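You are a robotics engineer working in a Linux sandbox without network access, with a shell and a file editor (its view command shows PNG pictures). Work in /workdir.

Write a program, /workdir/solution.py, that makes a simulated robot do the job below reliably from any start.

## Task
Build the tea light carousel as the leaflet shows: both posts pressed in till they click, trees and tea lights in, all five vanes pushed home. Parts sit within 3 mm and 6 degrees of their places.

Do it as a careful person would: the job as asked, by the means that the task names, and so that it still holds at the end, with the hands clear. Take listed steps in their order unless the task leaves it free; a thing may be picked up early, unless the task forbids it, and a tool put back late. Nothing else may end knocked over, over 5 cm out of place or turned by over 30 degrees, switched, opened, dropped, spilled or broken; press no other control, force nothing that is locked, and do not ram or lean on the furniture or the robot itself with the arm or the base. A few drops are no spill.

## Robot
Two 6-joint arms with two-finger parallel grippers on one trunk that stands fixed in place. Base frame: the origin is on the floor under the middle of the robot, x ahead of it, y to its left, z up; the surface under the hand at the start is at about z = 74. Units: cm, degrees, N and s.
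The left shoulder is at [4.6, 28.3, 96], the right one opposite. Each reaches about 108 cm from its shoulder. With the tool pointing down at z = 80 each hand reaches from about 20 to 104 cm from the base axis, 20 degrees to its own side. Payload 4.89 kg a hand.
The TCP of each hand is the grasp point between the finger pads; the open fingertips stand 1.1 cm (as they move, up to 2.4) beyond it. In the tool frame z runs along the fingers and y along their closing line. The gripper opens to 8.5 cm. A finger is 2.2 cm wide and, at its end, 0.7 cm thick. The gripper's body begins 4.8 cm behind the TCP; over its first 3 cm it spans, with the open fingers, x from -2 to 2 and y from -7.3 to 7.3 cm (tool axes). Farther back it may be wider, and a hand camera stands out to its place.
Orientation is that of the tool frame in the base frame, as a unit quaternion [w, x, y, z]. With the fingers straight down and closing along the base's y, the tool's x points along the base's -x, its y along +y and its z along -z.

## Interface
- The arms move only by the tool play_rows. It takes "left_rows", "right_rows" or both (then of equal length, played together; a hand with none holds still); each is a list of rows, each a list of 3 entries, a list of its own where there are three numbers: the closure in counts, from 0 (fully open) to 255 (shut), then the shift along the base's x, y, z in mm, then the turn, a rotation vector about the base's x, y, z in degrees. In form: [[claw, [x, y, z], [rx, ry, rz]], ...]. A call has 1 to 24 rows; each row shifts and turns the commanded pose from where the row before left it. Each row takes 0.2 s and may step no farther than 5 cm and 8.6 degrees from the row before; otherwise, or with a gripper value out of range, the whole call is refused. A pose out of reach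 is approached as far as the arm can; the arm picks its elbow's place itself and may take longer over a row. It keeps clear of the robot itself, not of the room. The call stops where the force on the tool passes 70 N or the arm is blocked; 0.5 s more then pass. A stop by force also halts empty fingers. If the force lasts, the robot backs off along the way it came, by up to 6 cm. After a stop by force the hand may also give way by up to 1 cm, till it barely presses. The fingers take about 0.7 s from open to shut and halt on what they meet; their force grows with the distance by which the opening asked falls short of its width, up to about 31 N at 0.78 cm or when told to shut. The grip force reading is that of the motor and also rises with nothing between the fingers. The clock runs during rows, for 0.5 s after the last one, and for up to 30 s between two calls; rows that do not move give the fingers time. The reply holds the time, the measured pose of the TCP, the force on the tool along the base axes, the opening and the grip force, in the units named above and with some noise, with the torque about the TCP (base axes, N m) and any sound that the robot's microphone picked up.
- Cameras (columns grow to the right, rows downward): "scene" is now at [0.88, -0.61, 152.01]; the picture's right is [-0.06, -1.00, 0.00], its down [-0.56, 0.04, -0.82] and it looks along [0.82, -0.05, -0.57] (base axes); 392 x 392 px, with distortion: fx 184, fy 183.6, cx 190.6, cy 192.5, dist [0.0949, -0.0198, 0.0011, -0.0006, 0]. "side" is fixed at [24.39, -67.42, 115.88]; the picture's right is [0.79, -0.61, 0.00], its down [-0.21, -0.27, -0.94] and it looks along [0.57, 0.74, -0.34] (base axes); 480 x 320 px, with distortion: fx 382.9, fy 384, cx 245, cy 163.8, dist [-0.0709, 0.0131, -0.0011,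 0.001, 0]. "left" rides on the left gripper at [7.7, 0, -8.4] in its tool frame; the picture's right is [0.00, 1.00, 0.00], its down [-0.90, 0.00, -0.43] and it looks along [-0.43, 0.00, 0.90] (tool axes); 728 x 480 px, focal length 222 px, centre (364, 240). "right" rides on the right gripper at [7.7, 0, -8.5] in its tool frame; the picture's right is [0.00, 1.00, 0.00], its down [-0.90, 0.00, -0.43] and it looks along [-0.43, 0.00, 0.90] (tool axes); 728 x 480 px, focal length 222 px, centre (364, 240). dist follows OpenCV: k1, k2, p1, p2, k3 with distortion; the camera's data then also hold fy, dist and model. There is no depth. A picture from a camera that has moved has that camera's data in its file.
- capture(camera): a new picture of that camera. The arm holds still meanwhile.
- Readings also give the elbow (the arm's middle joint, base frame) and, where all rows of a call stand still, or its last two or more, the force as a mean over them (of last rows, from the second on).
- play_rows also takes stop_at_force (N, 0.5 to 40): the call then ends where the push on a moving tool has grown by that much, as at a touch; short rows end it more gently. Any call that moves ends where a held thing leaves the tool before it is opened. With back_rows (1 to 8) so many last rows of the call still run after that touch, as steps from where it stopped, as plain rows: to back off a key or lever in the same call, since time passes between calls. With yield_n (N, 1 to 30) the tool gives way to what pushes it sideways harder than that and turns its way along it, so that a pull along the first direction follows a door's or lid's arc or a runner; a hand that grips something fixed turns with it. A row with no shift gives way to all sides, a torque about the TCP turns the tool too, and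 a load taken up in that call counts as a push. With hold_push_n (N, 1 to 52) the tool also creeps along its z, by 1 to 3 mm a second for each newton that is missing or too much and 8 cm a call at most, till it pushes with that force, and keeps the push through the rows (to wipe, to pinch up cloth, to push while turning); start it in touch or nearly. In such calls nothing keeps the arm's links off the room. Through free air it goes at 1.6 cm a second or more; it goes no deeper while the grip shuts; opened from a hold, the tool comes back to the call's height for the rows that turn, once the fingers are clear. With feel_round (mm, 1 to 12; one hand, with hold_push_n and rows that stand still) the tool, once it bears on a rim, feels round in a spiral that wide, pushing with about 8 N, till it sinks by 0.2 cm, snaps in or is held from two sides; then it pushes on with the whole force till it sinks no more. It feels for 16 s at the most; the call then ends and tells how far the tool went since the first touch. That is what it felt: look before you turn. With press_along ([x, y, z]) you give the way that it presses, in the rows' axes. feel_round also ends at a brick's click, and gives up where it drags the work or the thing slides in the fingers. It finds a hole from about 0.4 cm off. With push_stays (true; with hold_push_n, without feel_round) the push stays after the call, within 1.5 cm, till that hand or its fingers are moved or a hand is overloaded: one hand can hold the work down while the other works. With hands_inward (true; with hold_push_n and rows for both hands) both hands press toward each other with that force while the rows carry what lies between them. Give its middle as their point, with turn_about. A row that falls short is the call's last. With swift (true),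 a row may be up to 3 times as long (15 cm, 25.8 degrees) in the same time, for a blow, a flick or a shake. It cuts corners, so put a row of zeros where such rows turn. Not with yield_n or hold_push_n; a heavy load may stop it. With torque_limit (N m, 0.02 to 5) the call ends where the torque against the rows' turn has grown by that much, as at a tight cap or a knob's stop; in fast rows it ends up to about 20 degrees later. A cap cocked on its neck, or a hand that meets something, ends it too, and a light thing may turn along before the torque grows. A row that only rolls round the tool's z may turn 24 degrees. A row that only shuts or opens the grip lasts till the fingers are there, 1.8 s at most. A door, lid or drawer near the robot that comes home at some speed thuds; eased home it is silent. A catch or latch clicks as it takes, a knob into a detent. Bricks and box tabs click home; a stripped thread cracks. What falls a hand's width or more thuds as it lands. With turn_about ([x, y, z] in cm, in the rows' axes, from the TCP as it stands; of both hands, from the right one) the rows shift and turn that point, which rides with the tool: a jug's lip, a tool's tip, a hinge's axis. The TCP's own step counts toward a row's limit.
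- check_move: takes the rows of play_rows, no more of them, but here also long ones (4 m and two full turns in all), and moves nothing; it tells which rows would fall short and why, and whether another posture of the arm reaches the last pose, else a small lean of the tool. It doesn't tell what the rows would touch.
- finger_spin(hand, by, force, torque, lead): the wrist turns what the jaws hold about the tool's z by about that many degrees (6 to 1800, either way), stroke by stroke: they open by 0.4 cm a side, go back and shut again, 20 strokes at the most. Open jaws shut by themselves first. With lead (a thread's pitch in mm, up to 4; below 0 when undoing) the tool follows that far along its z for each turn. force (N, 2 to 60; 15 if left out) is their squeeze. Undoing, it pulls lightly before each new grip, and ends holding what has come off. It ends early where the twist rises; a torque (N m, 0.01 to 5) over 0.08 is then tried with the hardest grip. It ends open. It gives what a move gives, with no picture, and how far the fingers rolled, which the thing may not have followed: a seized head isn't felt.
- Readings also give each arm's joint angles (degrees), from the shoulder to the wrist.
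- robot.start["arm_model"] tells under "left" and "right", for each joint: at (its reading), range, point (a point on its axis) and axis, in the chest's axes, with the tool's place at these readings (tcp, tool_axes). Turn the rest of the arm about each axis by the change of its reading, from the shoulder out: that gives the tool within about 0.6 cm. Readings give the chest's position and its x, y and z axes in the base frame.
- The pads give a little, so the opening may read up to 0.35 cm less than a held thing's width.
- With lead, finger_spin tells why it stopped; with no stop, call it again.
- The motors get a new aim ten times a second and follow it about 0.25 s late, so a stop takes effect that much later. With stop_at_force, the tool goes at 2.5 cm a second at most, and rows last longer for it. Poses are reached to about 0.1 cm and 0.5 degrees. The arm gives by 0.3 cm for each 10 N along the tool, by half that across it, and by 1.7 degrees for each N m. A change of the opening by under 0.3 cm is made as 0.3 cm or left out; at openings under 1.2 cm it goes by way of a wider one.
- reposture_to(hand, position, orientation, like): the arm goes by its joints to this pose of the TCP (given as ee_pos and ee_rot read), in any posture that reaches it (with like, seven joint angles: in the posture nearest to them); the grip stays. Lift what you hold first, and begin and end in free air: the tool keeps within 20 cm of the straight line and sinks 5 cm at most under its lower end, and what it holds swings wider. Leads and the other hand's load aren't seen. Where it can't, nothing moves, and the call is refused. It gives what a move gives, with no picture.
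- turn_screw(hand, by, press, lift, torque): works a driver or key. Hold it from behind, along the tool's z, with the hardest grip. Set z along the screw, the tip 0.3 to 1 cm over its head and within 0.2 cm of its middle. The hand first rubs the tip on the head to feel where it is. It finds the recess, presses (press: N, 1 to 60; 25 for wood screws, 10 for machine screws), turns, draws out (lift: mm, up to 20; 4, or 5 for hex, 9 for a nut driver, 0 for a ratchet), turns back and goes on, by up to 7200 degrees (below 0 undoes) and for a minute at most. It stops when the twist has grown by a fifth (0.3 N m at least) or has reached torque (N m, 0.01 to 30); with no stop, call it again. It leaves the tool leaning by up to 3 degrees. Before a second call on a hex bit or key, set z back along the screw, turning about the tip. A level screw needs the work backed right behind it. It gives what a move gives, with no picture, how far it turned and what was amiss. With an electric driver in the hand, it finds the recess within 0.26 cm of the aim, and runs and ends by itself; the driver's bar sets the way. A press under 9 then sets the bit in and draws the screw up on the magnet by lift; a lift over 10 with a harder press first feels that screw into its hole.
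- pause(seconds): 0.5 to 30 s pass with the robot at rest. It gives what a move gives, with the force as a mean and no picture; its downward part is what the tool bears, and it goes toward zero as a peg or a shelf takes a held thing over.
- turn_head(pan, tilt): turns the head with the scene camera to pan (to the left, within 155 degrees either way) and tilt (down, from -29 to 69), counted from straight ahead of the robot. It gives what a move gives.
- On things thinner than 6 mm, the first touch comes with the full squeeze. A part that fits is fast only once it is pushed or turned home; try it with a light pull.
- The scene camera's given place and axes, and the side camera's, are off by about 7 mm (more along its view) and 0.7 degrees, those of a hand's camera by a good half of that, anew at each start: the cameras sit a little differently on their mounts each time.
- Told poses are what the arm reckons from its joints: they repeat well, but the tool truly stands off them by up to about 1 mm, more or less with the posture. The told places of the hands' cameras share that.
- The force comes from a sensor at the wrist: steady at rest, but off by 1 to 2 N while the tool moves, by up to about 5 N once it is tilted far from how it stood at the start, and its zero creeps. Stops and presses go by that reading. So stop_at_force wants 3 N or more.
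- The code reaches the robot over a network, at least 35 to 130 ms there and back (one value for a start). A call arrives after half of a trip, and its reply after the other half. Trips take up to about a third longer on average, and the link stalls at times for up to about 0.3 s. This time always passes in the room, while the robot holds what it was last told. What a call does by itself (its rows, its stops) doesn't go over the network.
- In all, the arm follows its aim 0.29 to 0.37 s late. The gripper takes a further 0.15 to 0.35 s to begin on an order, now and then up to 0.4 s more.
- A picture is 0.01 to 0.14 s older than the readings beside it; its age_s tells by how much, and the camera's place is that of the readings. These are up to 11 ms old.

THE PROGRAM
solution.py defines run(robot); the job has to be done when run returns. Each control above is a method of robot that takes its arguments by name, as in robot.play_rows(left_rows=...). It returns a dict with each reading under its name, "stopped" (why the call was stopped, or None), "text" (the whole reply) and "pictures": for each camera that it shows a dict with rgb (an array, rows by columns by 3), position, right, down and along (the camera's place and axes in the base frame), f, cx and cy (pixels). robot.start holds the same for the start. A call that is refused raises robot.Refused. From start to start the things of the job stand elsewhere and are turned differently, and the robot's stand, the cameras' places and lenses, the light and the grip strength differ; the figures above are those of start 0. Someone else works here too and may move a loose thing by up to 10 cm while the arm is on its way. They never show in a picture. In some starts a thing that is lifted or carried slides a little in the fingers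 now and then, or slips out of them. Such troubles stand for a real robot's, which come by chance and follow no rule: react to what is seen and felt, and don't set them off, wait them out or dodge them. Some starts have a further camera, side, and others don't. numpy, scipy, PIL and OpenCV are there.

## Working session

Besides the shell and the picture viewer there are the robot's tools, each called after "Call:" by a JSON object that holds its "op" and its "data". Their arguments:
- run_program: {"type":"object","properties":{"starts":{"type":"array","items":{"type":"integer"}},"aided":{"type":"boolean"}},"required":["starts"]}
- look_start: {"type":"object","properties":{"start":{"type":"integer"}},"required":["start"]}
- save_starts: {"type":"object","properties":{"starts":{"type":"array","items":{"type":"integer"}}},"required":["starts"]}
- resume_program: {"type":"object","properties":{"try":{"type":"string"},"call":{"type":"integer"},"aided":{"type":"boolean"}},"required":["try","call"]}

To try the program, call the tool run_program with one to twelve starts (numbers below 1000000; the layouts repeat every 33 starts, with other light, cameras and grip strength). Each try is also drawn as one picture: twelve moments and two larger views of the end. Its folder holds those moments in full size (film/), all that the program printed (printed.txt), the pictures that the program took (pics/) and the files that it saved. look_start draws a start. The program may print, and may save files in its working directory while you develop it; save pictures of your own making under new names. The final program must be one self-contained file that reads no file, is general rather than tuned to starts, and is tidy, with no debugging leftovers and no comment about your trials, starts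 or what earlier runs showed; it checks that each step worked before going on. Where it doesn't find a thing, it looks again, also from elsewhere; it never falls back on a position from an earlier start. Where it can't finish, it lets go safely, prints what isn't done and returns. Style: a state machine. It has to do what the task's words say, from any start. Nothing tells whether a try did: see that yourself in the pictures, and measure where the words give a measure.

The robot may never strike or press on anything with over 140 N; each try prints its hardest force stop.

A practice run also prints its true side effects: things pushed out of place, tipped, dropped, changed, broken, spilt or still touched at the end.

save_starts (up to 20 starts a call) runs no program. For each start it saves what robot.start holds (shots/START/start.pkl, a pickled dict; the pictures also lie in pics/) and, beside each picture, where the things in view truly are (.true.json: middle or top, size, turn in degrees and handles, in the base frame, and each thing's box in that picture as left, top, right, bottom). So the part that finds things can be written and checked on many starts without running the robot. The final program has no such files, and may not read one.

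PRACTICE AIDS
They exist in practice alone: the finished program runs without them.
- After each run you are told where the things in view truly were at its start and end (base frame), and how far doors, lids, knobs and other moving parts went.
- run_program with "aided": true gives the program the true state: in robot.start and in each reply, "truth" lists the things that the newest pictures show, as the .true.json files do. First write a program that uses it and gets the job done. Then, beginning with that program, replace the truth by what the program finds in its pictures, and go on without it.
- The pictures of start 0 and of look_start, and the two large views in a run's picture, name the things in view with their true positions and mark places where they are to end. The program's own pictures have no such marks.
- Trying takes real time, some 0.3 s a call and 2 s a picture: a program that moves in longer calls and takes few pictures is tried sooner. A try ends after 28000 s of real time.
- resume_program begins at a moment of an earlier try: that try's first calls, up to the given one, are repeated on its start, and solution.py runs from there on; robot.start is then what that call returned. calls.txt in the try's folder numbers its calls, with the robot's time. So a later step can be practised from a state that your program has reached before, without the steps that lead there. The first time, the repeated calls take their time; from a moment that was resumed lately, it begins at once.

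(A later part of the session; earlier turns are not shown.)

```bash
cd /workdir/src && cat h_job.py
```

```text
# --------------------------------------------------------------------------- the job

MAX_SETBACKS = 8           # in a row, without a part going home
MAX_INSPECTIONS = 3        # of the finished carousel
OVERVIEWS = ((55, 32, 106), (62, 20, 112), (50, 42, 112))
SURVEY_SPOTS = ((-18, 38), (-2, 33), (-2, 17), (-18, 20), (-18, 3), (-2, 2))
SURVEY_SHIFTS = ((0, 0, 30), (5, 6, 27), (-5, -4, 27))
SEARCH_ORDER = ("turntable", "bridge", "hub", "vane", "tree", "light", "post", "spindle")
PLAY = {"base": ((0.4, 0.4, 0.1), 0.03, 3.0), "turntable": (0.1, 0.5, 10.0),
        "spindle": (0.02, 0.3, 0.1), "hub": ((0.35, 0.35, 0.1), 3.0, 10.0)}
PEG_NUDGES = 0.1 * np.array([(0, 0), (1, 0), (-1, 0), (0, 1), (0, -1), (2, 0), (-2, 0), (0, 2), (0, -2)])
TAB_NUDGES = 0.08 * np.array([(0, 0), (1, 0), (-1, 0), (2, 0), (-2, 0), (0, 2), (0, -2), (3, 0), (-3, 0)])
LIGHT_PUSH = 1.2           # the loose base stands firm against this force at the hub
LEAD_IN = 0.25             # the gap from which a part is felt into its seat
SLOT_BEARING = -58.0       # where the next slot is turned to
HANDY_BEARING = -90.0      # the middle of the right arm's range round the hub
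LAST_BEARINGS = (-18.0, -90.0, -162.0)    # where the leaflet shows vanes


class State(Enum):
    FIND_BOARD = auto()    # take a first look over the table
    SURVEY = auto()        # take pictures of the whole board
    IDENTIFY = auto()      # find the base and the loose parts in them
    CALIBRATE = auto()     # find out how the cameras sit on the hands
    CHOOSE = auto()        # settle on the next part, its seat, the arm and the grasp
    AIM = auto()           # measure where the seat is
    FIND = auto()          # measure where the part is
    PICK = auto()          # grip the part and lift it
    TRANSPORT = auto()     # take it to just before its seat
    ALIGN = auto()         # line it up by a picture of both
    INSERT = auto()        # feel it into the seat
    PRESS = auto()         # press a post in till it clicks
    TURN_HUB = auto()      # turn the hub by the held vane, and push that home
    RELEASE = auto()       # let go and draw back
    PRESS_ON_TOP = auto()  # press a post that the grip could not
    CHECK = auto()         # see whether the part sits in its place
    PUSH_HOME = auto()     # push in the vanes that the fitting of later ones has jolted
    INSPECT = auto()       # see whether all parts still do
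    AFTER_DROP = auto()    # draw the empty fingers back from a part that has slipped out
    RECOVER = auto()       # get ready for a fresh look after a setback
    FINISH = auto()        # let go, get the hands out of the way and report
    DONE = auto()


class Job:
    """The state machine; each state is the method of its name, which gives the next state."""

    def __init__(self, robot):
        self.robot, self.room = robot, Room()
        self.arms = [Arm(robot, hand, self.room) for hand in HANDS]
        self.seats = leaflet()
        self.base = self.seats[0]
        self.part = self.seat = self.plan = self.spin = self.aimed = None
        self.views = []
        self.calibrated = False
        self.setbacks = self.misses = self.inspections = 0
        self.tab_lift = 0.08    # the hub can give way upward, so a vane is aimed a little high

    def run(self, state=State.FIND_BOARD):
        while state is not State.DONE:
            state = self.step(state)

    def step(self, state):
        try:
            return getattr(self, state.name.lower())()
        except (Setback, self.robot.Refused) as setback:
            print(f"{state.name}: {setback}")
            self.setbacks += 1
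            if isinstance(setback, Dropped):
                self.arm.held = None
            if self.setbacks > MAX_SETBACKS + 2:
                return State.DONE if state is State.FINISH else State.FINISH
            return State.AFTER_DROP if isinstance(setback, Dropped) else State.RECOVER

    # ----------------------------------------------------------------------- helpers

    def use(self, arm):
        """Makes arm the working one, with the other out of its way."""
        if arm is not self.arm:
            self.arm.park()
            self.arm = arm

    def loose(self, kind=None):
        built = self.base.load()
        return [part for part in self.room.parts if part not in built and kind in (None, part.kind)]

    def forget(self, part):
        self.room.parts = self.room.others(part)

    def refit(self, seat, parts, views, prior, spins=(0,), sigmas=WIDE):
        """Fits some parts as one with a seat's part, whose load moves along; tells whether they were seen."""
        pose = seat.part.pose
        shape = Group([Thing(part.kind, inverse(pose) @ part.pose) for part in parts])
        pose, support = best_fit(shape, [pose @ yawed(angle) for angle in spins], views, prior, sigmas, self.room.others(*parts))
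        if support > RECOGNISED:
            seat.move(pose)
        return support > RECOGNISED

    def locate(self, seat, views):
        """Measures where a part that bears others is; tells whether it was seen."""
        spins = range(-36, 36, 12) if seat.kind == "hub" else (0,)
        seen = self.refit(seat, seat.body(), views, leeway(*PLAY[seat.kind]), spins)
        if seen and seat.kind == "hub" and len(seat.body()) > 1:
            self.refit(seat, [seat.part], views, leeway(0.15, 1.5, 0.7), sigmas=WIDE[2:])
        return seen

    def locate_bearer(self, seat, views):
        """Measures the base and what bears a seat, unless that is the spindle, hidden under the hub."""
        seen = self.locate(self.base, views)
        if seat.bearer is self.base or (seat.kind == "hub" and seat.part):
            return seen
        return self.locate(seat.bearer, views)

    def look_at(self, part, farther=0.0):
        slant = 55.0 if part.kind in ("post", "spindle", "hub") else 38.0
        return self.arm.look(part.middle[None], 12.5 + 0.9 * np.linalg.norm(part.half) + farther, skip=[part], slant=slant)

    def weigh_up_grip(self, view):
        """Measures how the held part sits between the pads."""
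        arm = self.arm
        shape = Group([Thing(self.part.kind, arm.in_hand)])
        prior = leeway((0.08, 0.02, 0.08), (0.3, 1.0), 0.3, view.tool)
        pose, support = fit(shape, view.tool, [view], prior, WIDE[2:], self.room.others(self.part))
        if support > 0.3:
            arm.in_hand = inverse(view.tool) @ pose @ arm.in_hand
        self.part.pose = view.tool @ arm.in_hand

    def tool_at(self, gap):
        """The tool's pose that puts the held part that far before its seat."""
        return self.seat.drawn(gap) @ self.spin @ inverse(self.arm.in_hand)

    def let_go(self):
        """Opens the fingers a little and draws them back."""
        arm = self.arm
        arm.held = None
        arm.relax()
        arm.grip(max(arm.width, HOLDS[self.part.kind].width) + SLACK)
        arm.slide(backed(arm.aim, APPROACH))

    def get_ready(self, pushes):
        """Takes the shut fingers to the start of the easiest of some pushes, and gives that."""
        for push in sorted(pushes, key=lambda push: push.cost + (push.arm is not self.arm)):
            if np.isfinite(push.cost):
                self.use(push.arm)
                self.arm.grip(0)
                if self.arm.travel(push.tool):
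                    return push
        raise Setback(f"the {pushes[0].seat.kind} cannot be reached for a push")

    def sits_home(self, seat, views):
        """Looks for a seat's part near its place. Gives whether it is there, and its pose unless it was not seen."""
        part, others = seat.part, self.room.others(seat.part)
        pose, support = settle(part.kind, part.pose, views, others)
        if seat.kind == "light":
            level, backing = fit(part.shape, seat.rest, views, leeway((0.1, 0.1, 0.005), 0.05), WIDE[2:], others)
            pose = level if backing > 0.92 * support else pose
        distance, angle = seat.misfit(pose)
        return support > RECOGNISED and distance < 0.28 and angle < 7.0, pose if support > RECOGNISED else None

    def verify(self, seat):
        """Takes a close look at a seat's part, and tells whether it is home. If not, it is noted as loose or lost."""
        part = seat.part
        for farther in (0.0, 5.0):
            views = self.look_at(part, farther)
            self.locate_bearer(seat, views)
            seat.home, pose = self.sits_home(seat, views)
            if seat.home:
                part.pose = seat.rest if seat.tight else pose
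                return True
        if pose is None:
            self.forget(part)
        else:
            part.pose = pose
        if pose is None or seat.kind != "vane" or seat.misfit(pose)[0] > SLOT_DEPTH:
            seat.part = None
        return False

    # ----------------------------------------------------------------------- finding things

    def find_board(self):
        self.views = []
        for arm in self.arms:
            arm.park()
        for arm in self.arms:
            self.use(arm)
            place = np.array(OVERVIEWS[self.setbacks % len(OVERVIEWS)]) * [1, arm.side, 1]
            self.views += arm.picture_from([frame(tool_turn(0, 10), place)])
            arm.eye.balance([view for view in self.views if view.eye is arm.eye])
        if not self.room.find_board(self.views):
            raise Setback("the board was not found")
        return State.SURVEY

    def survey(self):
        self.views = []
        dx, dy, height = SURVEY_SHIFTS[self.setbacks % len(SURVEY_SHIFTS)]
        for arm in sorted(self.arms, key=lambda arm: arm is not self.arm):
            self.use(arm)
            arm.set_fingers(FULL_WIDTH)
            R, views = tool_turn(-10 * arm.side, 15), []
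            for x, y in SURVEY_SPOTS:
                pose = frame(R, carry(self.room.board.pose, (x + dx, (y + dy) * arm.side, height)) - R @ MOUNT[:3, 3])
                views += arm.picture_from([shifted(pose, (-back, 0, up)) for back in (0, 4, 9, 15) for up in (0, 4, 8)])
            arm.eye.balance(views)
            self.views += views
        return State.IDENTIFY

    def identify(self):
        room, views = self.room, self.views
        votes = room.votes_round_board(views, 19.0, 46.0)
        if not self.calibrated:
            room.parts, self.base.part = [], None
            room.map_clutter(views)
            self.base.part = next(iter(room.identify("base", 1, votes, views)), None)
            if not self.base.part:
                raise Setback("the base was not found")
            for kind in ("tree", "post"):
                room.identify(kind, 2, votes, views)
            return State.CALIBRATE
        self.follow_base(votes)
        for part in self.loose():
            near = sorted(views, key=lambda view: np.linalg.norm(view.pose[:3, 3] - part.middle))[:4]
            self.forget(part)
            part.pose, support = settle(part.kind, part.pose, near, room.parts)
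            if support > CERTAIN and room.could_hold(part):
                room.parts.append(part)
        missing = []
        for kind in SEARCH_ORDER:
            count = sum(seat.kind == kind and not seat.part for seat in self.seats) - len(self.loose(kind))
            if count and len(room.identify(kind, count, votes, views)) < count:
                missing.append(kind)
        if missing and self.setbacks < 2:
            raise Setback("not found: " + ", ".join(missing))
        return State.CHOOSE

    def follow_base(self, votes):
        """Makes sure where the base is, also if it has been moved."""
        before = self.base.part.pose
        near = sorted(self.views, key=lambda view: np.linalg.norm(view.pose[:3, 3] - before[:3, 3]))[:4]
        if self.locate(self.base, near):
            return
        for _, pose in zip(range(5), votes.search("base")):
            turned = wrap(heading(pose[:3, 0]) - heading(before[:3, 0]), 180)
            self.base.move(frame(turn([0, 0, turned]) @ before[:3, :3], (*pose[:2, 3], before[2, 3])))
            if self.locate(self.base, near):
                return
        self.base.move(before)
        raise Setback("the base was not found")

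    def calibrate(self):
        base, heights = self.base.part, []
        for arm in sorted(self.arms, key=lambda arm: arm is not self.arm):
            self.use(arm)
            views = arm.look(carry(base.pose, [UP / 2]), 18.0, count=5, skip=[base], slant=30.0, rolling=True)
            arm.eye.mount = MOUNT.copy()
            if len(views) < 4 or fit_mount(arm.eye, [base], views) < RECOGNISED:
                arm.eye.mount = MOUNT.copy()
                raise Setback("the base did not show as it should")
            heights.append(base.pose[2, 3])
        self.room.table = np.mean(heights) - BASE_RISE - MAT_RISE
        self.room.find_board(self.views)
        self.room.map_clutter(self.views)
        self.room.parts = [base]
        self.calibrated = self.base.home = True
        return State.IDENTIFY

    # ----------------------------------------------------------------------- planning

    def choose(self):
        seats = [seat for seat in self.seats if not seat.home]
        if not seats:
            return State.INSPECT if self.inspections < MAX_INSPECTIONS else State.FINISH
        seats = [seat for seat in seats if seat.kind == seats[0].kind]
        if seats[0].kind == "vane":
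            empty = [seat for seat in seats if not seat.part]
            if not empty:
                return State.PUSH_HOME
            seats = [min(empty, key=lambda seat: abs(wrap(seat.bearing - HANDY_BEARING)))]
        self.plan = self.plan_for(seats)
        if not self.plan and seats[0].kind == "vane":
            self.plan = self.plan_to_turn(seats[0])
        if not self.plan:
            raise Setback(f"there is no way to fit a {seats[0].kind}")
        self.use(self.plan.arm)
        self.part, self.seat, self.misses = self.plan.part, self.plan.seat, 0
        return State.AIM if self.seat.bearer else State.FIND

    def plan_for(self, seats):
        """Pairs the loose parts with some like seats and gives a plan for the hardest pair that has one."""
        parts = self.loose(seats[0].kind)
        if not parts:
            raise Setback(f"no {seats[0].kind} was found")
        plans = [[cheapest(Plan(arm, part, seat) for arm in self.arms) for seat in seats] for part in parts]
        costs = np.array([[plan.cost if plan else 1e3 for plan in row] for row in plans])
        for i, j in sorted(zip(*linear_sum_assignment(costs)), key=lambda pair: -costs[pair]):
            plan = plans[i][j] or self.plan_a_detour(parts[i], seats)
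            if plan:
                return plan
        return None

    def plan_a_detour(self, part, seats):
        """A plan that puts a part down where it can be gripped in a way that suits one of the seats."""
        if all(np.isinf(delivery_strain(arm, part, HOLDS[part.kind].poses, seat)).all() for arm in self.arms for seat in seats):
            return None
        pose = part.pose
        for place in resting_places(self.room, part):
            first = cheapest(Plan(arm, part, place) for arm in self.arms)
            if first:
                part.pose = place.goal
                second = cheapest(Plan(arm, part, seat) for arm in self.arms for seat in seats)
                part.pose = pose
                if second:
                    return first
        return None

    def plan_to_turn(self, wanted):
        """A plan to grip the fitted vane that can bring the wanted slot farthest toward the arm."""
        sense = np.sign(wrap(SLOT_BEARING - wanted.bearing))
        fitted = sorted((seat for seat in wanted.bearer.borne if seat.part), key=lambda seat: sense * wrap(seat.bearing - HANDY_BEARING))
        return next(filter(None, (cheapest([Plan(self.arms[1], seat.part, seat)]) for seat in fitted)), None)

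    # ----------------------------------------------------------------------- fitting one part

    def aim(self):
        seat = self.seat
        spots = [seat.drawn(seat.depth)[:3, 3]]
        if seat.kind == "bridge":
            spots = carry(seat.drawn(seat.depth), [(-POST_SPAN, 0, 0), (POST_SPAN, 0, 0)])
        views = self.arm.look(np.array(spots), 17.0, skip=seat.bearer.body(), slant=55.0 if seat.kind in ("hub", "vane") else 38.0)
        if not self.locate_bearer(seat, views):
            raise Setback(f"the {seat.bearer.kind} is not where it was")
        self.views, self.aimed = [], seat.bearer.part.pose
        return State.PICK if seat.part else State.FIND

    def find(self):
        part = self.part
        self.views = self.look_at(part)
        pose, support = settle(part.kind, part.pose, self.views, self.room.others(part))
        if support < RECOGNISED:
            self.forget(part)
            raise Setback(f"the {part.kind} is not where it was")
        part.pose = pose
        return State.PICK

    def pick(self):
        arm, part, seat, hold = self.arm, self.part, self.seat, HOLDS[self.part.kind]
        plan = cheapest([Plan(arm, part, seat)])
        if not plan:
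            self.setbacks += 1
            return State.CHOOSE if self.setbacks < MAX_SETBACKS else State.FINISH
        part.pose = plan.pose
        arm.set_fingers(hold.width + SLACK)
        if not arm.travel(backed(part.pose @ plan.grasp, APPROACH)):
            raise Setback(f"there is no clear way to the {part.kind}")
        view, others = arm.picture(), self.room.others(part)
        pose, support = fit(part.shape, part.pose, [view], leeway(0.1, 1.0), FINE, others)
        if support < 0.35:
            if not seat.part:
                self.forget(part)
            raise Setback(f"the {part.kind} is no longer there")
        part.pose = fit(part.shape, part.pose, self.views + [view], leeway(0.1, 1.0), FINE, others)[0]
        grasp = part.pose @ plan.grasp
        if not arm.feel(grasp, 0.4, 6.0) and apart(arm.pose, grasp)[0] > 0.3:
            arm.slide(backed(grasp, APPROACH))
            raise Setback(f"the fingers met something on their way to the {part.kind}")
        arm.grip(0)
        if abs(arm.width - hold.width + 0.05) > 0.4:
            self.let_go()
            raise Setback(f"the fingers did not close on the {part.kind} as they should")
        arm.held = part
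        arm.in_hand = shifted(inverse(plan.grasp), carry(inverse(arm.pose), grasp[:3, 3]) * [1, 0, 1])
        if seat.part:
            self.spin = np.eye(4)
            return State.TURN_HUB
        near_seat = seat.bearer and np.linalg.norm(part.middle - carry(seat.goal, part.centre)) < 2.5
        way = (seat.depth + HOVER) * seat.way_out if near_seat else 2.5 * UP
        arm.slide(shifted(arm.aim, way), 0.5)
        self.weigh_up_grip(arm.picture())
        return State.TRANSPORT

    def transport(self):
        arm, seat = self.arm, self.seat
        spins = HOLDS[seat.kind].spins
        spins = spins[::len(spins) // seat.symmetry]
        grasps = spins @ inverse(arm.in_hand)
        rolls = arm.kinematics.solve(seat.goal @ grasps)[0][:, 5] - arm.kinematics.solve(arm.aim)[0][5]
        costs = delivery_strain(arm, self.part, grasps, seat, give=0.25) + np.abs(rolls) / 200
        for index in np.argsort(costs)[:min(4, np.isfinite(costs).sum())]:
            self.spin = spins[index]
            if arm.travel(self.tool_at(seat.depth + HOVER + 1.5)):
                return State.ALIGN
        raise Setback(f"there is no clear way for the {seat.kind}")

    def align(self):
        arm, seat = self.arm, self.seat
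        arm.slide(self.tool_at(seat.depth + HOVER), 0.5)
        view = arm.picture()
        self.weigh_up_grip(view)
        if seat.bearer and seat.kind != "hub":
            shift = 0.1 if self.misses else 0.03
            seat.bearer.move(self.aimed)
            parts = [seat.bearer.part] if seat.kind == "vane" else seat.bearer.body()
            self.refit(seat.bearer, parts, [view], leeway((shift, shift, 0.008), 0.15, 0.5), sigmas=WIDE[2:])
        return State.INSERT

    def insert(self):
        arm, seat = self.arm, self.seat
        if seat.kind == "vane":
            nudge = (TAB_NUDGES[self.misses] + (self.tab_lift, 0)) @ seat.goal[:3, [2, 1]].T
        else:
            closing = self.tool_at(0)[:3, 1]
            nudge = PEG_NUDGES[self.misses] @ [np.cross(closing, seat.way_out), closing]
        hover, lead_in = (shifted(self.tool_at(seat.depth + gap), nudge) for gap in (HOVER, LEAD_IN))
        arm.arrive(line(arm.aim, hover, 0.5) + line(hover, lead_in, 0.4))
        arm.clicked = False
        if seat.kind == "vane":
            arm.probe(shifted(self.tool_at(-1.0), nudge), 0.15, LIGHT_PUSH)
        else:
            arm.feel(shifted(self.tool_at(-0.6), nudge), 0.15, 4.0)
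        self.part.pose = arm.pose @ arm.in_hand
        short = seat.way_out @ (arm.pose - self.tool_at(0))[:3, 3]
        if not seat.bearer or short < 0.27 + kept_off(seat.kind, inverse(arm.in_hand)):
            self.tab_lift += 0.5 * TAB_NUDGES[self.misses, 0] * (seat.kind == "vane")
            return {"post": State.PRESS, "vane": State.TURN_HUB}.get(seat.bearer and seat.kind, State.RELEASE)
        arm.slide(shifted(arm.aim, (seat.depth + HOVER - short) * seat.way_out), 0.4)
        self.misses += 1
        if self.misses == len(PEG_NUDGES):
            raise Setback(f"the {seat.kind} does not go in")
        return State.ALIGN

    def press(self):
        arm = self.arm
        for pose in line(arm.aim, shifted(arm.aim, -1.8 * self.seat.way_out), 0.2):
            if not arm.clicked:
                arm.play([pose], still=2)
        return State.RELEASE

    def turn_hub(self):
        arm, seat, hub = self.arm, self.seat, self.seat.bearer
        seat.part, seat.home, self.part.pose = self.part, True, seat.goal
        centre = (self.base.part.pose @ hub.bearer.place @ hub.place)[:3, 3]
        hub.move(yawed(heading(hub.part.pose[:3, 0]), centre))
        turns = np.arange(-99, 100, 3)
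        hubs = np.array([hub.part.pose @ yawed(angle) for angle in turns])
        tools = hubs @ seat.place @ inverse(arm.in_hand)
        steps = np.array([backed(tools, by) for by in (0, APPROACH)])
        blocked = turns[np.isinf(strain(arm, steps, HOLDS["vane"].width + SLACK, hub.load())) & (turns != 0)]
        limits = blocked[blocked < 0].max(initial=-102) + 3, blocked[blocked > 0].min(initial=102) - 3
        wishes = [wrap(SLOT_BEARING - slot.bearing) for slot in hub.borne if not slot.part]
        wishes = wishes or [wrap(bearing - seat.bearing) for bearing in LAST_BEARINGS]
        angle = np.clip(min(wishes, key=lambda wish: abs(wish - np.clip(wish, *limits))), *limits)
        poses = line(arm.aim, self.tool_at(0), 0.2, 1.5)
        for pose in line(hub.part.pose, hub.part.pose @ yawed(angle), 1.0, 3.0):
            hub.move(pose)
            poses.append(self.tool_at(0))
        arm.play(poses, still=2)
        arm.probe(self.tool_at(-0.9), 0.15, LIGHT_PUSH)
        arm.play([shifted(arm.pose, 0.15 * seat.way_out)])
        return State.RELEASE

    def release(self):
        self.let_go()
        if not self.seat.bearer:
            self.setbacks += 1
            return State.CHOOSE if self.setbacks < MAX_SETBACKS else State.FINISH
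        return State.CHECK

    def check(self):
        seat = self.seat
        seat.part, self.part.pose = self.part, seat.rest
        if not self.verify(seat):
            raise Setback(f"the {seat.kind} is not in its place")
        if seat.kind == "post" and not self.arm.clicked:
            return State.PRESS_ON_TOP
        for other in seat.bearer.borne * (seat.kind == "vane"):
            other.home = other is seat
        self.setbacks = 0
        return State.CHOOSE

    def press_on_top(self):
        start = carry(self.part.pose, (POST_LENGTH + 2) * UP)
        push = self.get_ready([Push(arm, self.seat, start, -2.5 * UP) for arm in self.arms])
        arm = self.arm
        arm.clicked = False
        for force in (20.0, 30.0, 40.0):
            if not arm.clicked:
                arm.feel(shifted(push.tool, -5.5 * UP), 0.25, force)
        arm.slide(push.tool)
        if not arm.clicked:
            print("the post took a full push without a click")
        arm.clicked = True
        return State.CHECK

    def push_home(self):
        push = self.get_ready([Push(arm, seat, carry(seat.part.pose, (VANE_LENGTH + 3, 0, 0)) - 1.4 * UP, -3 * seat.way_out)
                               for seat in self.seats if not seat.home for arm in self.arms])
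        arm, seat, balls = self.arm, push.seat, gripper_balls(0)
        goal = shifted(push.tool, -4.5 * seat.way_out)
        poses = line(arm.aim, goal, 0.1)
        gaps = np.array([seat.part.clearance(carry(pose, balls[:, :3]), balls[:, 3]).min() for pose in poses])
        arm.slide(poses[np.argmax(gaps < 0.45)], 0.4)
        missed = arm.probe(goal, 0.15, LIGHT_PUSH)
        arm.play(line(arm.aim, shifted(arm.aim, 0.6 * seat.way_out), 0.15))
        arm.arrive(line(arm.aim, push.tool, 0.5) + line(push.tool, shifted(push.tool, APPROACH * UP), 1.0))
        if missed:
            raise Setback("the vane was not felt")
        seat.home, seat.part.pose = True, seat.rest
        return State.CHOOSE

    # ----------------------------------------------------------------------- the end, and setbacks

    def inspect(self):
        arm, hub = self.arm, self.seats[-1].bearer
        fitted = [seat for seat in self.seats[1:] if seat.part]
        self.inspections += len(fitted) == len(self.seats) - 1
        low = arm.look(carry(self.base.part.pose, circle(4.0, 2.5, 4)), 24.0, skip=[self.base.part], slant=55.0)
        high = arm.look(hub.part.middle[None], 21.0, skip=hub.load(), slant=30.0) if hub.home else []
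        for seat in fitted:
            views = high if hub in (seat, seat.bearer) else low
            if seat is fitted[0] or seat is hub:
                self.locate(self.base, views)
            if seat.borne and seat.kind != "spindle":
                self.locate(seat, views)
            elif seat.kind in ("tree", "light", "vane") and not self.sits_home(seat, views)[0]:
                self.verify(seat)
        if not all(seat.part for seat in self.seats):
            return State.SURVEY
        if hub.part.tilt > 3.0:
            min(hub.borne, key=lambda seat: seat.rest[2, 3]).home = False
        return State.FINISH if all(seat.home for seat in self.seats) else State.CHOOSE

    def recover(self):
        arm = self.arm
        if not self.calibrated:
            return State.FIND_BOARD if self.setbacks < MAX_SETBACKS else State.FINISH
        if arm.held and self.seat.part is arm.held:
            return State.RELEASE
        if arm.held:
            spins = HOLDS[self.part.kind].spins
            for self.seat in resting_places(self.room, self.part):
                if np.isfinite(delivery_strain(arm, self.part, spins @ inverse(arm.in_hand), self.seat)).any():
                    self.misses = 0
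                    return State.TRANSPORT
            return State.FINISH
        if self.setbacks >= MAX_SETBACKS:
            return State.FINISH
        return State.INSPECT if self.seats[2].part and self.setbacks == 1 else State.SURVEY

    def after_drop(self):
        part, seat = self.part, self.seat
        part.pose = self.arm.pose @ self.arm.in_hand
        self.let_go()
        if seat.bearer and seat.misfit(part.pose)[0] < seat.depth + HOVER + 0.5:
            return State.CHECK
        self.forget(part)
        return State.RECOVER

    def finish(self):
        undone = [seat.kind for seat in self.seats[1:] if not seat.home]
        print("not fitted: " + ", ".join(undone) if undone else "the carousel is built")
        if self.arm.held:
            self.arm.feel(shifted(self.arm.aim, -25 * UP), 0.3, 4.0)
            self.let_go()
        self.arm.park()
        return State.DONE


def run(robot):
    Job(robot).run()
```

```bash
cd /workdir/src && cat a_head.py b_shapes.py
```

```text
from enum import Enum, auto
from functools import cached_property

import cv2
import numpy as np
from scipy import ndimage
from scipy.optimize import linear_sum_assignment
from scipy.spatial.transform import Rotation

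UP = np.array([0.0, 0.0, 1.0])
HANDS = ("left", "right")


# --------------------------------------------------------------------------- geometry

def unit(v):
    v = np.asarray(v, float)
    return v / np.maximum(np.linalg.norm(v, axis=-1, keepdims=True), 1e-12)


def turn(rotvec_deg):
    """Rotation matrix of a rotation vector in degrees."""
    return cv2.Rodrigues(np.radians(np.asarray(rotvec_deg, float)))[0]


def turn_of(R):
    """Rotation vector, in degrees, of a rotation matrix."""
    return np.degrees(Rotation.from_matrix(R).as_rotvec())


def frame(R=None, p=(0.0, 0.0, 0.0)):
    T = np.eye(4)
    if R is not None:
        T[:3, :3] = R
    T[:3, 3] = p
    return T


def inverse(T):
    return np.linalg.inv(T)


def carry(T, points):
    return np.asarray(points, float) @ T[:3, :3].T + T[:3, 3]


def shifted(T, by):
    T = T.copy()
    T[..., :3, 3] += by
    return T


def apart(A, B):
    """Distance and angle between two poses."""
    return np.linalg.norm(A[:3, 3] - B[:3, 3]), np.linalg.norm(turn_of(A[:3, :3] @ B[:3, :3].T))


def blend(A, B, share):
    R = turn(share * turn_of(B[:3, :3] @ A[:3, :3].T)) @ A[:3, :3]
    return frame(R, A[:3, 3] + share * (B[:3, 3] - A[:3, 3]))


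def line(A, B, step, degrees=4.0):
    """Evenly spaced poses after A up to B."""
    distance, angle = apart(A, B)
    count = int(np.ceil(max(distance / step, angle / degrees, 1e-6)))
    return [blend(A, B, (i + 1) / count) for i in range(count)]


def yawed(deg, p=(0.0, 0.0, 0.0)):
    return frame(turn([0, 0, deg]), p)


def angle_between(a, b):
    return float(np.degrees(np.arccos(np.clip(unit(a) @ unit(b), -1, 1))))


def heading(v):
    return float(np.degrees(np.arctan2(v[1], v[0])))


def wrap(deg, period=360.0):
    return (deg + period / 2) % period - period / 2


def swing(a, b):
    """The shortest rotation that takes direction a to direction b."""
    axis = np.cross(unit(a), unit(b))
    if np.linalg.norm(axis) < 1e-9:
        axis = np.cross(a, [0.3, 0.5, 0.8])
    return turn(unit(axis) * angle_between(a, b))


def tool_turn(yaw, pitch, roll=0.0):
    """Fingers down, leant forward by pitch toward yaw; at roll 0 the camera is underneath."""
    return turn([0, 0, yaw]) @ turn([0, -pitch, 0]) @ np.diag([-1.0, 1.0, -1.0]) @ turn([0, 0, roll])


# --------------------------------------------------------------------------- kinematics

class Kinematics:
    """Closed-form model of one arm in the posture family in which it starts.

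    A posture is (swivel, shoulder, forearm, wrist pitch, wrist yaw, roll) in degrees.
    """

    def __init__(self, start, hand):
        model = start["arm_model"][hand]
        chest = frame(np.array(start["chest axes"]).T, start["chest position"])
        real = [i for i, axis in enumerate(model["axis"]) if np.any(axis)]
        points = carry(chest, np.array(model["point"])[real])
        axes = unit(np.array(model["axis"])[real] @ chest[:3, :3].T)
        tcp = carry(chest, model["tcp"])
        across = unit(axes[1] * [1, 1, 0])
        flat = points - np.outer(points @ across, across)
        wrist = points[4] + axes[4] * ((points[5] - points[4]) @ axes[4])
        self.shoulder = np.array([points[0, 0], points[0, 1], points[1, 2]])
        self.upper = np.linalg.norm(flat[2] - flat[1])
        self.fore = np.linalg.norm(flat[3] - flat[2])
        self.link = np.linalg.norm(wrist - across * (wrist @ across) - flat[3])
        self.offset = (wrist - self.shoulder) @ across
        self.tool = np.linalg.norm(tcp - wrist)

    def solve(self, T):
        """Postures for tool poses T (..., 4, 4), and by how many cm each lies within reach."""
        z, x = T[..., :3, 2], T[..., :3, 0]
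        wrist = T[..., :3, 3] - self.tool * z - self.shoulder
        rho = np.maximum(np.hypot(wrist[..., 0], wrist[..., 1]), 15.0)
        swivel = np.arctan2(wrist[..., 1], wrist[..., 0]) - np.arcsin(self.offset / rho)
        out = np.stack([np.cos(swivel), np.sin(swivel), 0 * swivel], -1)
        across = np.cross(UP, out)
        link = unit(np.cross(z, across))
        end = wrist - self.link * link
        r, h = np.sum(end * out, -1), end[..., 2]
        span = np.hypot(r, h)
        a, b = self.upper, self.fore
        rise = np.arctan2(h, r)
        upper = rise + np.arccos(np.clip((a * a + span ** 2 - b * b) / (2 * a * span), -1, 1))
        fore = rise - np.arccos(np.clip((b * b + span ** 2 - a * a) / (2 * b * span), -1, 1))
        pitch = np.arctan2(link[..., 2], np.sum(link * out, -1))
        lean = np.arcsin(np.clip(np.sum(z * across, -1), -1, 1))
        roll = np.arctan2(np.sum(np.cross(-link, x) * z, -1), np.sum(-link * x, -1))
        q = np.degrees(np.stack([swivel, upper, fore, pitch, lean, roll], -1))
        bend, from_forearm = q[..., 3] - q[..., 2], q[..., 4] * np.sign(self.offset)
        limits = np.minimum.reduce([3 * (174.5 - np.abs(q[..., 5])), 54 + from_forearm, 72 - from_forearm, 155 - bend, bend + 55])
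        return q, np.minimum.reduce([a + b - 0.1 - span, span - 32, limits / 4])

    def place(self, q):
        """Tool poses and the points (elbow, forearm end, wrist elbow, wrist) of postures q (..., 6)."""
        swivel, upper, fore, pitch, lean, roll = np.moveaxis(np.radians(q), -1, 0)[..., None]
        out = np.concatenate([np.cos(swivel), np.sin(swivel), 0 * swivel], -1)
        across = np.cross(UP, out)
        elbow = self.shoulder + self.upper * (np.cos(upper) * out + np.sin(upper) * UP)
        end = elbow + self.fore * (np.cos(fore) * out + np.sin(fore) * UP)
        link = np.cos(pitch) * out + np.sin(pitch) * UP
        corner = end + self.offset * across
        wrist = corner + self.link * link
        z = np.cos(lean) * np.cross(across, link) + np.sin(lean) * across
        x = -np.cos(roll) * link - np.sin(roll) * np.cross(z, link)
        T = np.zeros(np.shape(q)[:-1] + (4, 4))
        T[..., :3, :] = np.stack([x, np.cross(z, x), z, wrist + self.tool * z], -1)
        T[..., 3, 3] = 1
        return T, np.stack([elbow, end, corner, wrist], -2)


# --------------------------------------------------------------------------- shapes

OUTLINE, CREASE, HOLE, PAINT = range(4)
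WOOD, WHITE, RED, GREEN, YELLOW, BROWN, BLUE, DULL, UNSEEN = range(9)


class Shape:
    """A rigid thing: edges that a camera can find, solids that hide them, and blocks to keep clear of.

    Each edge sample holds its point, tangent, the normals of its two faces, the way out of the
    material, and its kind.
    """

    def __init__(self, spacing=0.18):
        self.spacing = spacing
        self.edges = np.zeros((0, 16))
        self.cones = []
        self.lathes = []
        self.prisms = []
        self.blocks = np.zeros((0, 7))
        self.reach = 0.0

    def add(self, points, tangents, normal_a, normal_b, outward, kind):
        columns = np.broadcast_arrays(points, unit(tangents), normal_a, normal_b, unit(outward))
        self.edges = np.vstack([self.edges, np.hstack(columns + (np.full((len(points), 1), kind),))])
        self.reach = max(self.reach, 2 * np.linalg.norm(points, axis=1).max())

    def ring(self, centre, radius, normal_a, normal_b, kind):
        """A level circle; the normals are given as (radial, up)."""
        phi = np.linspace(0, 2 * np.pi, max(24, int(2 * np.pi * radius / self.spacing)), endpoint=False)
        out = np.stack([np.cos(phi), np.sin(phi), 0 * phi], 1)
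        a, b = (n[0] * out + n[1] * UP for n in (normal_a, normal_b))
        self.add(np.asarray(centre) + radius * out, np.cross(UP, out), a, b, -out if kind == HOLE else a + b, kind)
        return self

    def hole(self, centre, radius, facing=1):
        return self.ring(centre, radius, (0, facing), (0, facing), HOLE)

    def line(self, a, b, normal_a, normal_b, outward, kind):
        a, b = np.asarray(a, float), np.asarray(b, float)
        count = max(1, int(round(np.linalg.norm(b - a) / self.spacing)))
        self.add(a + np.outer((np.arange(count) + 0.5) / count, b - a), b - a, normal_a, normal_b, outward, kind)
        return self

    def lathe(self, profile, at=(0.0, 0.0), creases=(), plain=()):
        """A turned solid with the given (radius, height) profile, listed from the bottom up."""
        profile = np.array([(0, profile[0][1])] + list(profile) + [(0, profile[-1][1])], float)
        steps = np.diff(profile, axis=0)
        normals = unit(np.stack([steps[:, 1], -steps[:, 0]], 1))
        for i, (radius, z) in enumerate(profile[1:-1]):
            convex = steps[i, 0] * steps[i + 1, 1] - steps[i, 1] * steps[i + 1, 0] > 0
            if radius > 0.1 and i not in plain and (convex or i in creases):
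                self.ring((*at, z), radius, normals[i], normals[i + 1], CREASE if i in creases else OUTLINE)
        for a, b, normal in zip(profile[:-1], profile[1:], normals):
            if b[1] - a[1] > 0.15:
                count = max(1, int(round(np.linalg.norm(b - a) / self.spacing)))
                for s in (np.arange(count) + 0.5) / count:
                    self.cones.append((*at, *(a + s * (b - a)), *normal))
        self.lathes.append((np.array(at), profile[1:-1, 1] + 1e-6 * np.arange(len(profile) - 2), profile[1:-1, 0]))
        self.reach = max(self.reach, 2 * (np.linalg.norm(profile, axis=1).max() + np.linalg.norm(at)))
        return self

    def prism(self, corners, bottom, top, top_kind=OUTLINE):
        """An upright solid over a polygon that is listed counter-clockwise."""
        corners = np.array(corners, float)
        for a, b in zip(corners, np.roll(corners, -1, 0)):
            side = unit([b[1] - a[1], a[0] - b[0], 0])
            self.line((*a, top), (*b, top), side, UP, side + UP, top_kind)
            self.line((*a, bottom), (*b, bottom), side, -UP, side - UP, OUTLINE)
        self.prisms.append((corners, bottom, top))
        return self

    def block(self, bottom, top, radius=0.0, half=(0.0, 0.0), at=(0.0, 0.0)):
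        """An upright box with rounded corners; with no half sizes, a cylinder."""
        self.blocks = np.vstack([self.blocks, [*at, (bottom + top) / 2, *half, (top - bottom) / 2, radius]])
        return self

    def distance(self, points):
        """Signed distance of points from the blocks."""
        gap = np.abs(points[..., None, :] - self.blocks[:, :3]) - self.blocks[:, 3:6]
        side = np.hypot(np.maximum(gap[..., 0], 0), np.maximum(gap[..., 1], 0)) - self.blocks[:, 6]
        side += np.minimum(np.maximum(gap[..., 0], gap[..., 1]), 0)
        outside = np.hypot(np.maximum(side, 0), np.maximum(gap[..., 2], 0))
        return (outside + np.minimum(np.maximum(side, gap[..., 2]), 0)).min(-1)

    @cached_property
    def balls(self):
        """Balls (x, y, z, radius) that together stand for the blocks."""
        balls = []
        for x, y, z, hx, hy, hz, radius in self.blocks:
            r = min(max(radius, min(hx, hy)), hz, 1.0)
            spans = [np.linspace(-h, h, 1 + int(np.ceil(2 * h / 0.9))) for h in np.maximum([hx + radius - r, hy + radius - r, hz - r], 0)]
            if radius > r:
                phi = np.linspace(0, 2 * np.pi, int(6 * radius) + 4, endpoint=False)
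                spots = [(k * (radius - r) * np.cos(a), k * (radius - r) * np.sin(a)) for a in phi for k in (1, 0.5)[:1 + (radius > 2.2)]]
            else:
                spots = [(a, b) for a in spans[0] for b in spans[1]]
            balls += [(x + a, y + b, z + c, r) for a, b in spots for c in spans[2]]
        return np.array(balls)

    def contains(self, points, skin=0.03):
        x, y, z = np.moveaxis(points, -1, 0)
        inside = np.zeros(x.shape, bool)
        for at, heights, radii in self.lathes:
            level = (z > heights[0] + skin) & (z < heights[-1] - skin)
            inside[level] |= np.hypot(x[level] - at[0], y[level] - at[1]) < np.interp(z[level], heights, radii) - skin
        for corners, bottom, top in self.prisms:
            level = (z > bottom + skin) & (z < top - skin)
            u, v = x[level], y[level]
            odd = np.zeros(u.shape, bool)
            for a, b in zip(corners, np.roll(corners, -1, 0)):
                if a[1] != b[1]:
                    odd ^= ((a[1] > v) != (b[1] > v)) & (u < a[0] + (v - a[1]) * (b[0] - a[0]) / (b[1] - a[1]))
            inside[level] |= odd
        return inside

    def seen_from(self, eye):
        """Points, tangents, outward directions and kinds of the edges in sight of eye."""
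        e = self.edges
        sight = unit(eye - e[:, :3])
        a, b, kind = np.sum(e[:, 6:9] * sight, 1), np.sum(e[:, 9:12] * sight, 1), e[:, 15]
        contour = (a > 0) != (b > 0)
        keep = np.where(kind >= HOLE, a > np.where(kind == HOLE, 0.42, 0.25), contour | ((kind == CREASE) & (np.minimum(a, b) > 0)))
        found = [np.column_stack([e[:, :6], e[:, 12:15], np.where(contour & (kind == CREASE), OUTLINE, kind)])[keep]]
        if self.cones:
            x, y, radius, z, n_out, n_up = np.array(self.cones).T
            cosine = (radius - n_up * (eye[2] - z) / n_out) / np.maximum(np.hypot(eye[0] - x, eye[1] - y), 1e-6)
            for sign in (-1, 1):
                phi = np.arctan2(eye[1] - y, eye[0] - x) + sign * np.arccos(np.clip(cosine, -1, 1))
                c, s = np.cos(phi), np.sin(phi)
                found.append(np.column_stack([x + radius * c, y + radius * s, z, -n_up * c, -n_up * s, n_out,
                                              n_out * c, n_out * s, n_up, 0 * z + OUTLINE])[np.abs(cosine) < 0.95])
        found = np.vstack(found)
        steps = 0.12 * 1.12 ** np.arange(44)
        rays = found[:, None, :3] + steps[steps < self.reach, None] * unit(eye - found[:, :3])[:, None]
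        found = found[~self.contains(rays).any(1)]
        return found[:, :3], found[:, 3:6], found[:, 6:9], found[:, 9].astype(int)


# Sizes of the kit, in cm. A part's origin lies on its axis, at its lowest point unless noted.
MAT_HALF = np.array([16.0, 36.0])
BOARD_RIM = 1.0            # bare wood round the mat
MAT_RISE = 0.87            # the board's mat above the table
RACK_RISE = 1.35           # the brown racks above the mat
BASE_RISE = 2.0            # the base's top above the mat
POST_SPAN, CUP_SPAN, TREE_SPAN = 7.2, 6.9, 2.9
BEARING_TOP, CUP_RIM = 1.0, 0.4
PIN, DISC, BOSS = 0.9, 0.77, 2.27
TREE_PEG, POST_PEG, POST_SHOULDER, POST_LENGTH = 0.7, 1.2, 12.2, 13.4
BRIDGE_THICKNESS = 1.0
SPINDLE_LENGTH, SPINDLE_FOOT = 15.0, 1.81
HUB_RADIUS, HUB_HEIGHT, HUB_BORE = 2.6, 2.0, 1.3
SLOT_HEIGHT, SLOT_SLANT, SLOT_DEPTH = 1.0, 30.0, 1.33
VANE_LENGTH, TAB = 8.2, 1.45
VANE_SAG = frame(turn([0, 2.2, -3.0]), (0, 0.04, 0.03))    # how a vane hangs in the play of its slot


def base_shape():
    """Origin in the middle of the top face; x runs through the cups and y through the post holes."""
    shape = Shape(0.08).lathe([(0.89, 0), (0.89, BEARING_TOP)], creases=(1,)).hole((0, 0, BEARING_TOP), 0.3)
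    shape.block(-BASE_RISE, 0, 9.3).block(0, BEARING_TOP, 0.9)
    for sign in (-1, 1):
        shape.spacing = 0.08
        shape.hole((0, sign * POST_SPAN, 0), 0.485)
        shape.spacing = 0.4
        shape.lathe([(2.09, 0), (2.09, CUP_RIM)], at=(sign * CUP_SPAN, 0)).block(0, CUP_RIM, 2.1, at=(sign * CUP_SPAN, 0))
    return shape


def turntable_shape():
    """Origin in the middle of the disc's underside; x runs through the trees' holes."""
    shape = Shape(0.2).lathe([(0.25, -PIN), (0.25, 0), (4.19, 0), (4.19, DISC - 0.06), (4.13, DISC)], plain=(0,))
    shape.spacing = 0.1
    shape.lathe([(1.075, DISC), (1.075, BOSS)], creases=(0, 1)).hole((0, 0, BOSS), 0.5)
    shape.hole((TREE_SPAN, 0, DISC), 0.385).hole((-TREE_SPAN, 0, DISC), 0.385)
    return shape.block(-PIN, 0, 0.25).block(0, DISC, 4.2).block(DISC, BOSS, 1.08)


def tree_shape():
    shape = Shape(0.1).lathe([(0.35, 0), (0.35, TREE_PEG), (1.08, TREE_PEG), (1.08, 1.63), (0.82, 1.92), (0.95, 2.07),
                              (0.78, 3.0), (0.62, 3.25), (0.67, 3.4), (0.56, 3.95), (0.03, 5.19)])
    return shape.block(0, TREE_PEG, 0.35).block(TREE_PEG, 2.4, 1.08).block(2.4, 4.0, 0.85).block(4.0, 5.2, 0.5)


def light_shape():
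    """The cup mirrors its surroundings, so only its rim and the wax are looked for."""
    shape = Shape(0.12).ring((0, 0, 1.5), 1.9, (0, 1), (0, 1), PAINT)
    return shape.block(0, 1.55, 1.9).block(1.55, 2.2, 0.1)


def post_shape():
    shape = Shape(0.15).lathe([(0.35, 0), (0.45, 0.12), (0.45, POST_PEG), (0.87, POST_PEG), (0.87, 2.05), (0.6, 2.5),
                               (0.69, 2.8), (0.69, 11.2), (0.6, 11.4), (0.78, 11.9), (0.78, POST_SHOULDER),
                               (0.47, POST_SHOULDER), (0.47, 13.1), (0.3, POST_LENGTH)])
    return shape.block(0, POST_LENGTH, 0.47).block(POST_PEG, 2.4, 0.88).block(2.4, POST_SHOULDER, 0.76)


def bridge_shape():
    """x runs along the bar."""
    shape = Shape(0.2).prism([(-8.7, -1.3), (8.7, -1.3), (8.7, 1.3), (-8.7, 1.3)], 0, BRIDGE_THICKNESS)
    shape.spacing = 0.08
    for x, radius in ((-POST_SPAN, 0.5), (0, 0.58), (POST_SPAN, 0.5)):
        shape.hole((x, 0, BRIDGE_THICKNESS), radius)
    return shape.block(0, BRIDGE_THICKNESS, half=(8.7, 1.3))


def spindle_shape():
    top = SPINDLE_LENGTH
    return Shape(0.15).lathe([(0.38, 0), (0.48, 0.12), (0.48, top - 0.12), (0.38, top)]).block(0, top, 0.5)


END_FOR_END = frame(turn([180, 0, 0]), SPINDLE_LENGTH * UP)


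def slot_frame(index):
    """A slot's mouth in the hub's frame: x points outward and z is the normal of the vane that it takes."""
    return yawed(72 * index) @ frame(turn([SLOT_SLANT, 0, 0]), (HUB_RADIUS, 0, SLOT_HEIGHT))


def hub_shape():
    r, h = HUB_RADIUS, HUB_HEIGHT
    shape = Shape(0.16).lathe([(r - 0.09, 0), (r, 0.09), (r, h - 0.09), (r - 0.09, h)]).block(0, h, r)
    corners = np.array([(-0.62, -0.16), (0.62, -0.16), (0.62, 0.16), (-0.62, 0.16)])
    for index in range(5):
        slot = slot_frame(index)
        for a, b in zip(corners, np.roll(corners, -1, 0)):
            count = int(np.linalg.norm(b - a) / 0.07)
            flat = a + np.outer((np.arange(count) + 0.5) / count, b - a)
            points = carry(slot, np.column_stack([0 * flat[:, 0], flat]))
            points -= np.outer(r - np.sqrt(2 * r * r - np.sum(points[:, :2] ** 2, 1)), slot[:3, 0])
            normal = unit(points * [1, 1, 0])
            inward = slot[:3, :3] @ [0, a[1] - b[1], b[0] - a[0]]
            shape.add(points, np.gradient(points, axis=0), normal, normal, inward, HOLE)
    return shape


def vane_shape():
    """Origin in the middle of the tab's end; x runs along the blade."""
    half = [(0, 0.47), (0.2, 0.6), (TAB, 0.6), (TAB, 0.93), (TAB + 0.25, 1.18), (4.47, 1.8), (7.95, 1.79), (VANE_LENGTH, 1.59)]
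    shape = Shape(0.12).prism([(x, -y) for x, y in half] + half[::-1], -0.15, 0.15)
    shape.line((6.6, -1.5, 0.15), (6.6, 1.5, 0.15), UP, UP, (1, 0, 0), PAINT)
    shape.block(-0.15, 0.15, half=(0.75, 0.6), at=(0.75, 0)).block(-0.15, 0.15, half=(0.75, 1.4), at=(2.2, 0))
    return shape.block(-0.15, 0.15, half=(2.62, 1.8), at=(5.58, 0))


SHAPES = {"board": Shape().block(-MAT_RISE, 0, half=MAT_HALF + BOARD_RIM),
          "base": base_shape(), "turntable": turntable_shape(), "tree": tree_shape(), "light": light_shape(),
          "post": post_shape(), "bridge": bridge_shape(), "spindle": spindle_shape(), "hub": hub_shape(),
          "vane": vane_shape()}


# --------------------------------------------------------------------------- the gripper

PAD_HALF = 1.1


def fingertip(width):
    """How far the fingertips stand beyond the TCP."""
    return np.sqrt(5.75 ** 2 - (width / 2 - 0.57) ** 2) - 3.32


def gripper_bars(width):
    """One half of the gripper as bars: two (y, z) ends, half the width along x and half the thickness."""
    y, tip = width / 2, fingertip(width)
    knuckle = (5.4 + 0.1 * width, -6.1 - 0.3 * width)
    return [((y + 0.37, tip), (y + 0.37, tip - 3.8), PAD_HALF, 0.37),
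            ((y + 0.55, tip - 1.0), (y + 1.15, tip - 4.6), 1.0, 0.45),
            ((y + 0.3, tip - 4.5), (y + 3.1, tip - 5.2), 1.0, 0.65),
            ((y + 0.9, tip - 3.9), (1.32, -7.75), 1.9, 0.65),
            ((y + 2.4, tip - 4.5), knuckle, 1.4, 0.75),
            ((1.3, -5.1), (1.3, -9.0), 1.8, 1.3)]


def gripper_balls(width):
    """Balls (x, y, z, radius) in the tool frame that stand for the hand with its camera; the pads' corners come first."""
    balls = [(x, side * (width / 2 + y), fingertip(width), 0) for x in (-PAD_HALF, PAD_HALF) for y in (0, 0.72) for side in (-1, 1)]
    for a, b, half, thick in gripper_bars(width):
        a, b = np.array(a), np.array(b)
        a = a + unit(b - a) * min(thick, 0.6)
        for s in np.linspace(0, 1, 1 + int(np.linalg.norm(b - a) / (1.9 * thick))):
            y, z = a + s * (b - a)
            for x in np.linspace(-1, 1, 2 + (half > 2.2 * thick)) * (half - 0.8 * thick):
                balls += [(x, y, z, thick), (x, -y, z, thick)]
    balls += [(0, 0, z, 4.0) for z in (-11.0, -13.5, -16.0, -18.5)] + [(0, 0, -21.0, 4.3), (0, 0, -24.5, 5.2)]
    balls += [(0, y, -8.6, 2.0) for y in (-3.8, 3.8)] + [(5.4, 0, -11.0, 1.4), (-4.0, 0, -11.5, 1.2)]
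    balls += [(8.25 + 0.9 * x, y, -9.55 + 0.43 * x, 1.55) for x in (-1.0, 1.0) for y in (-1.0, 1.0)]
    return np.array(balls)


def behind_gripper(eye, points, width, margin=0.12):
    """Which points the gripper hides from eye, all in the tool frame."""
    hidden = np.zeros(len(points), bool)
    for a, b, half, thick in gripper_bars(width):
        for side in (-1, 1):
            a3, b3 = np.array([0, side * a[0], a[1]]), np.array([0, side * b[0], b[1]])
            along = unit(b3 - a3)
            axes = np.array([[1, 0, 0], np.cross(along, [1, 0, 0]), along])
            size = np.array([half, thick, np.linalg.norm(b3 - a3) / 2]) + margin
            start, way = axes @ (eye - (a3 + b3) / 2), (points - eye) @ axes.T + 1e-9
            enter, leave = (-np.sign(way) * size - start) / way, (np.sign(way) * size - start) / way
            hidden |= enter.max(1) < np.minimum(leave.min(1), 1)
    return hidden
```

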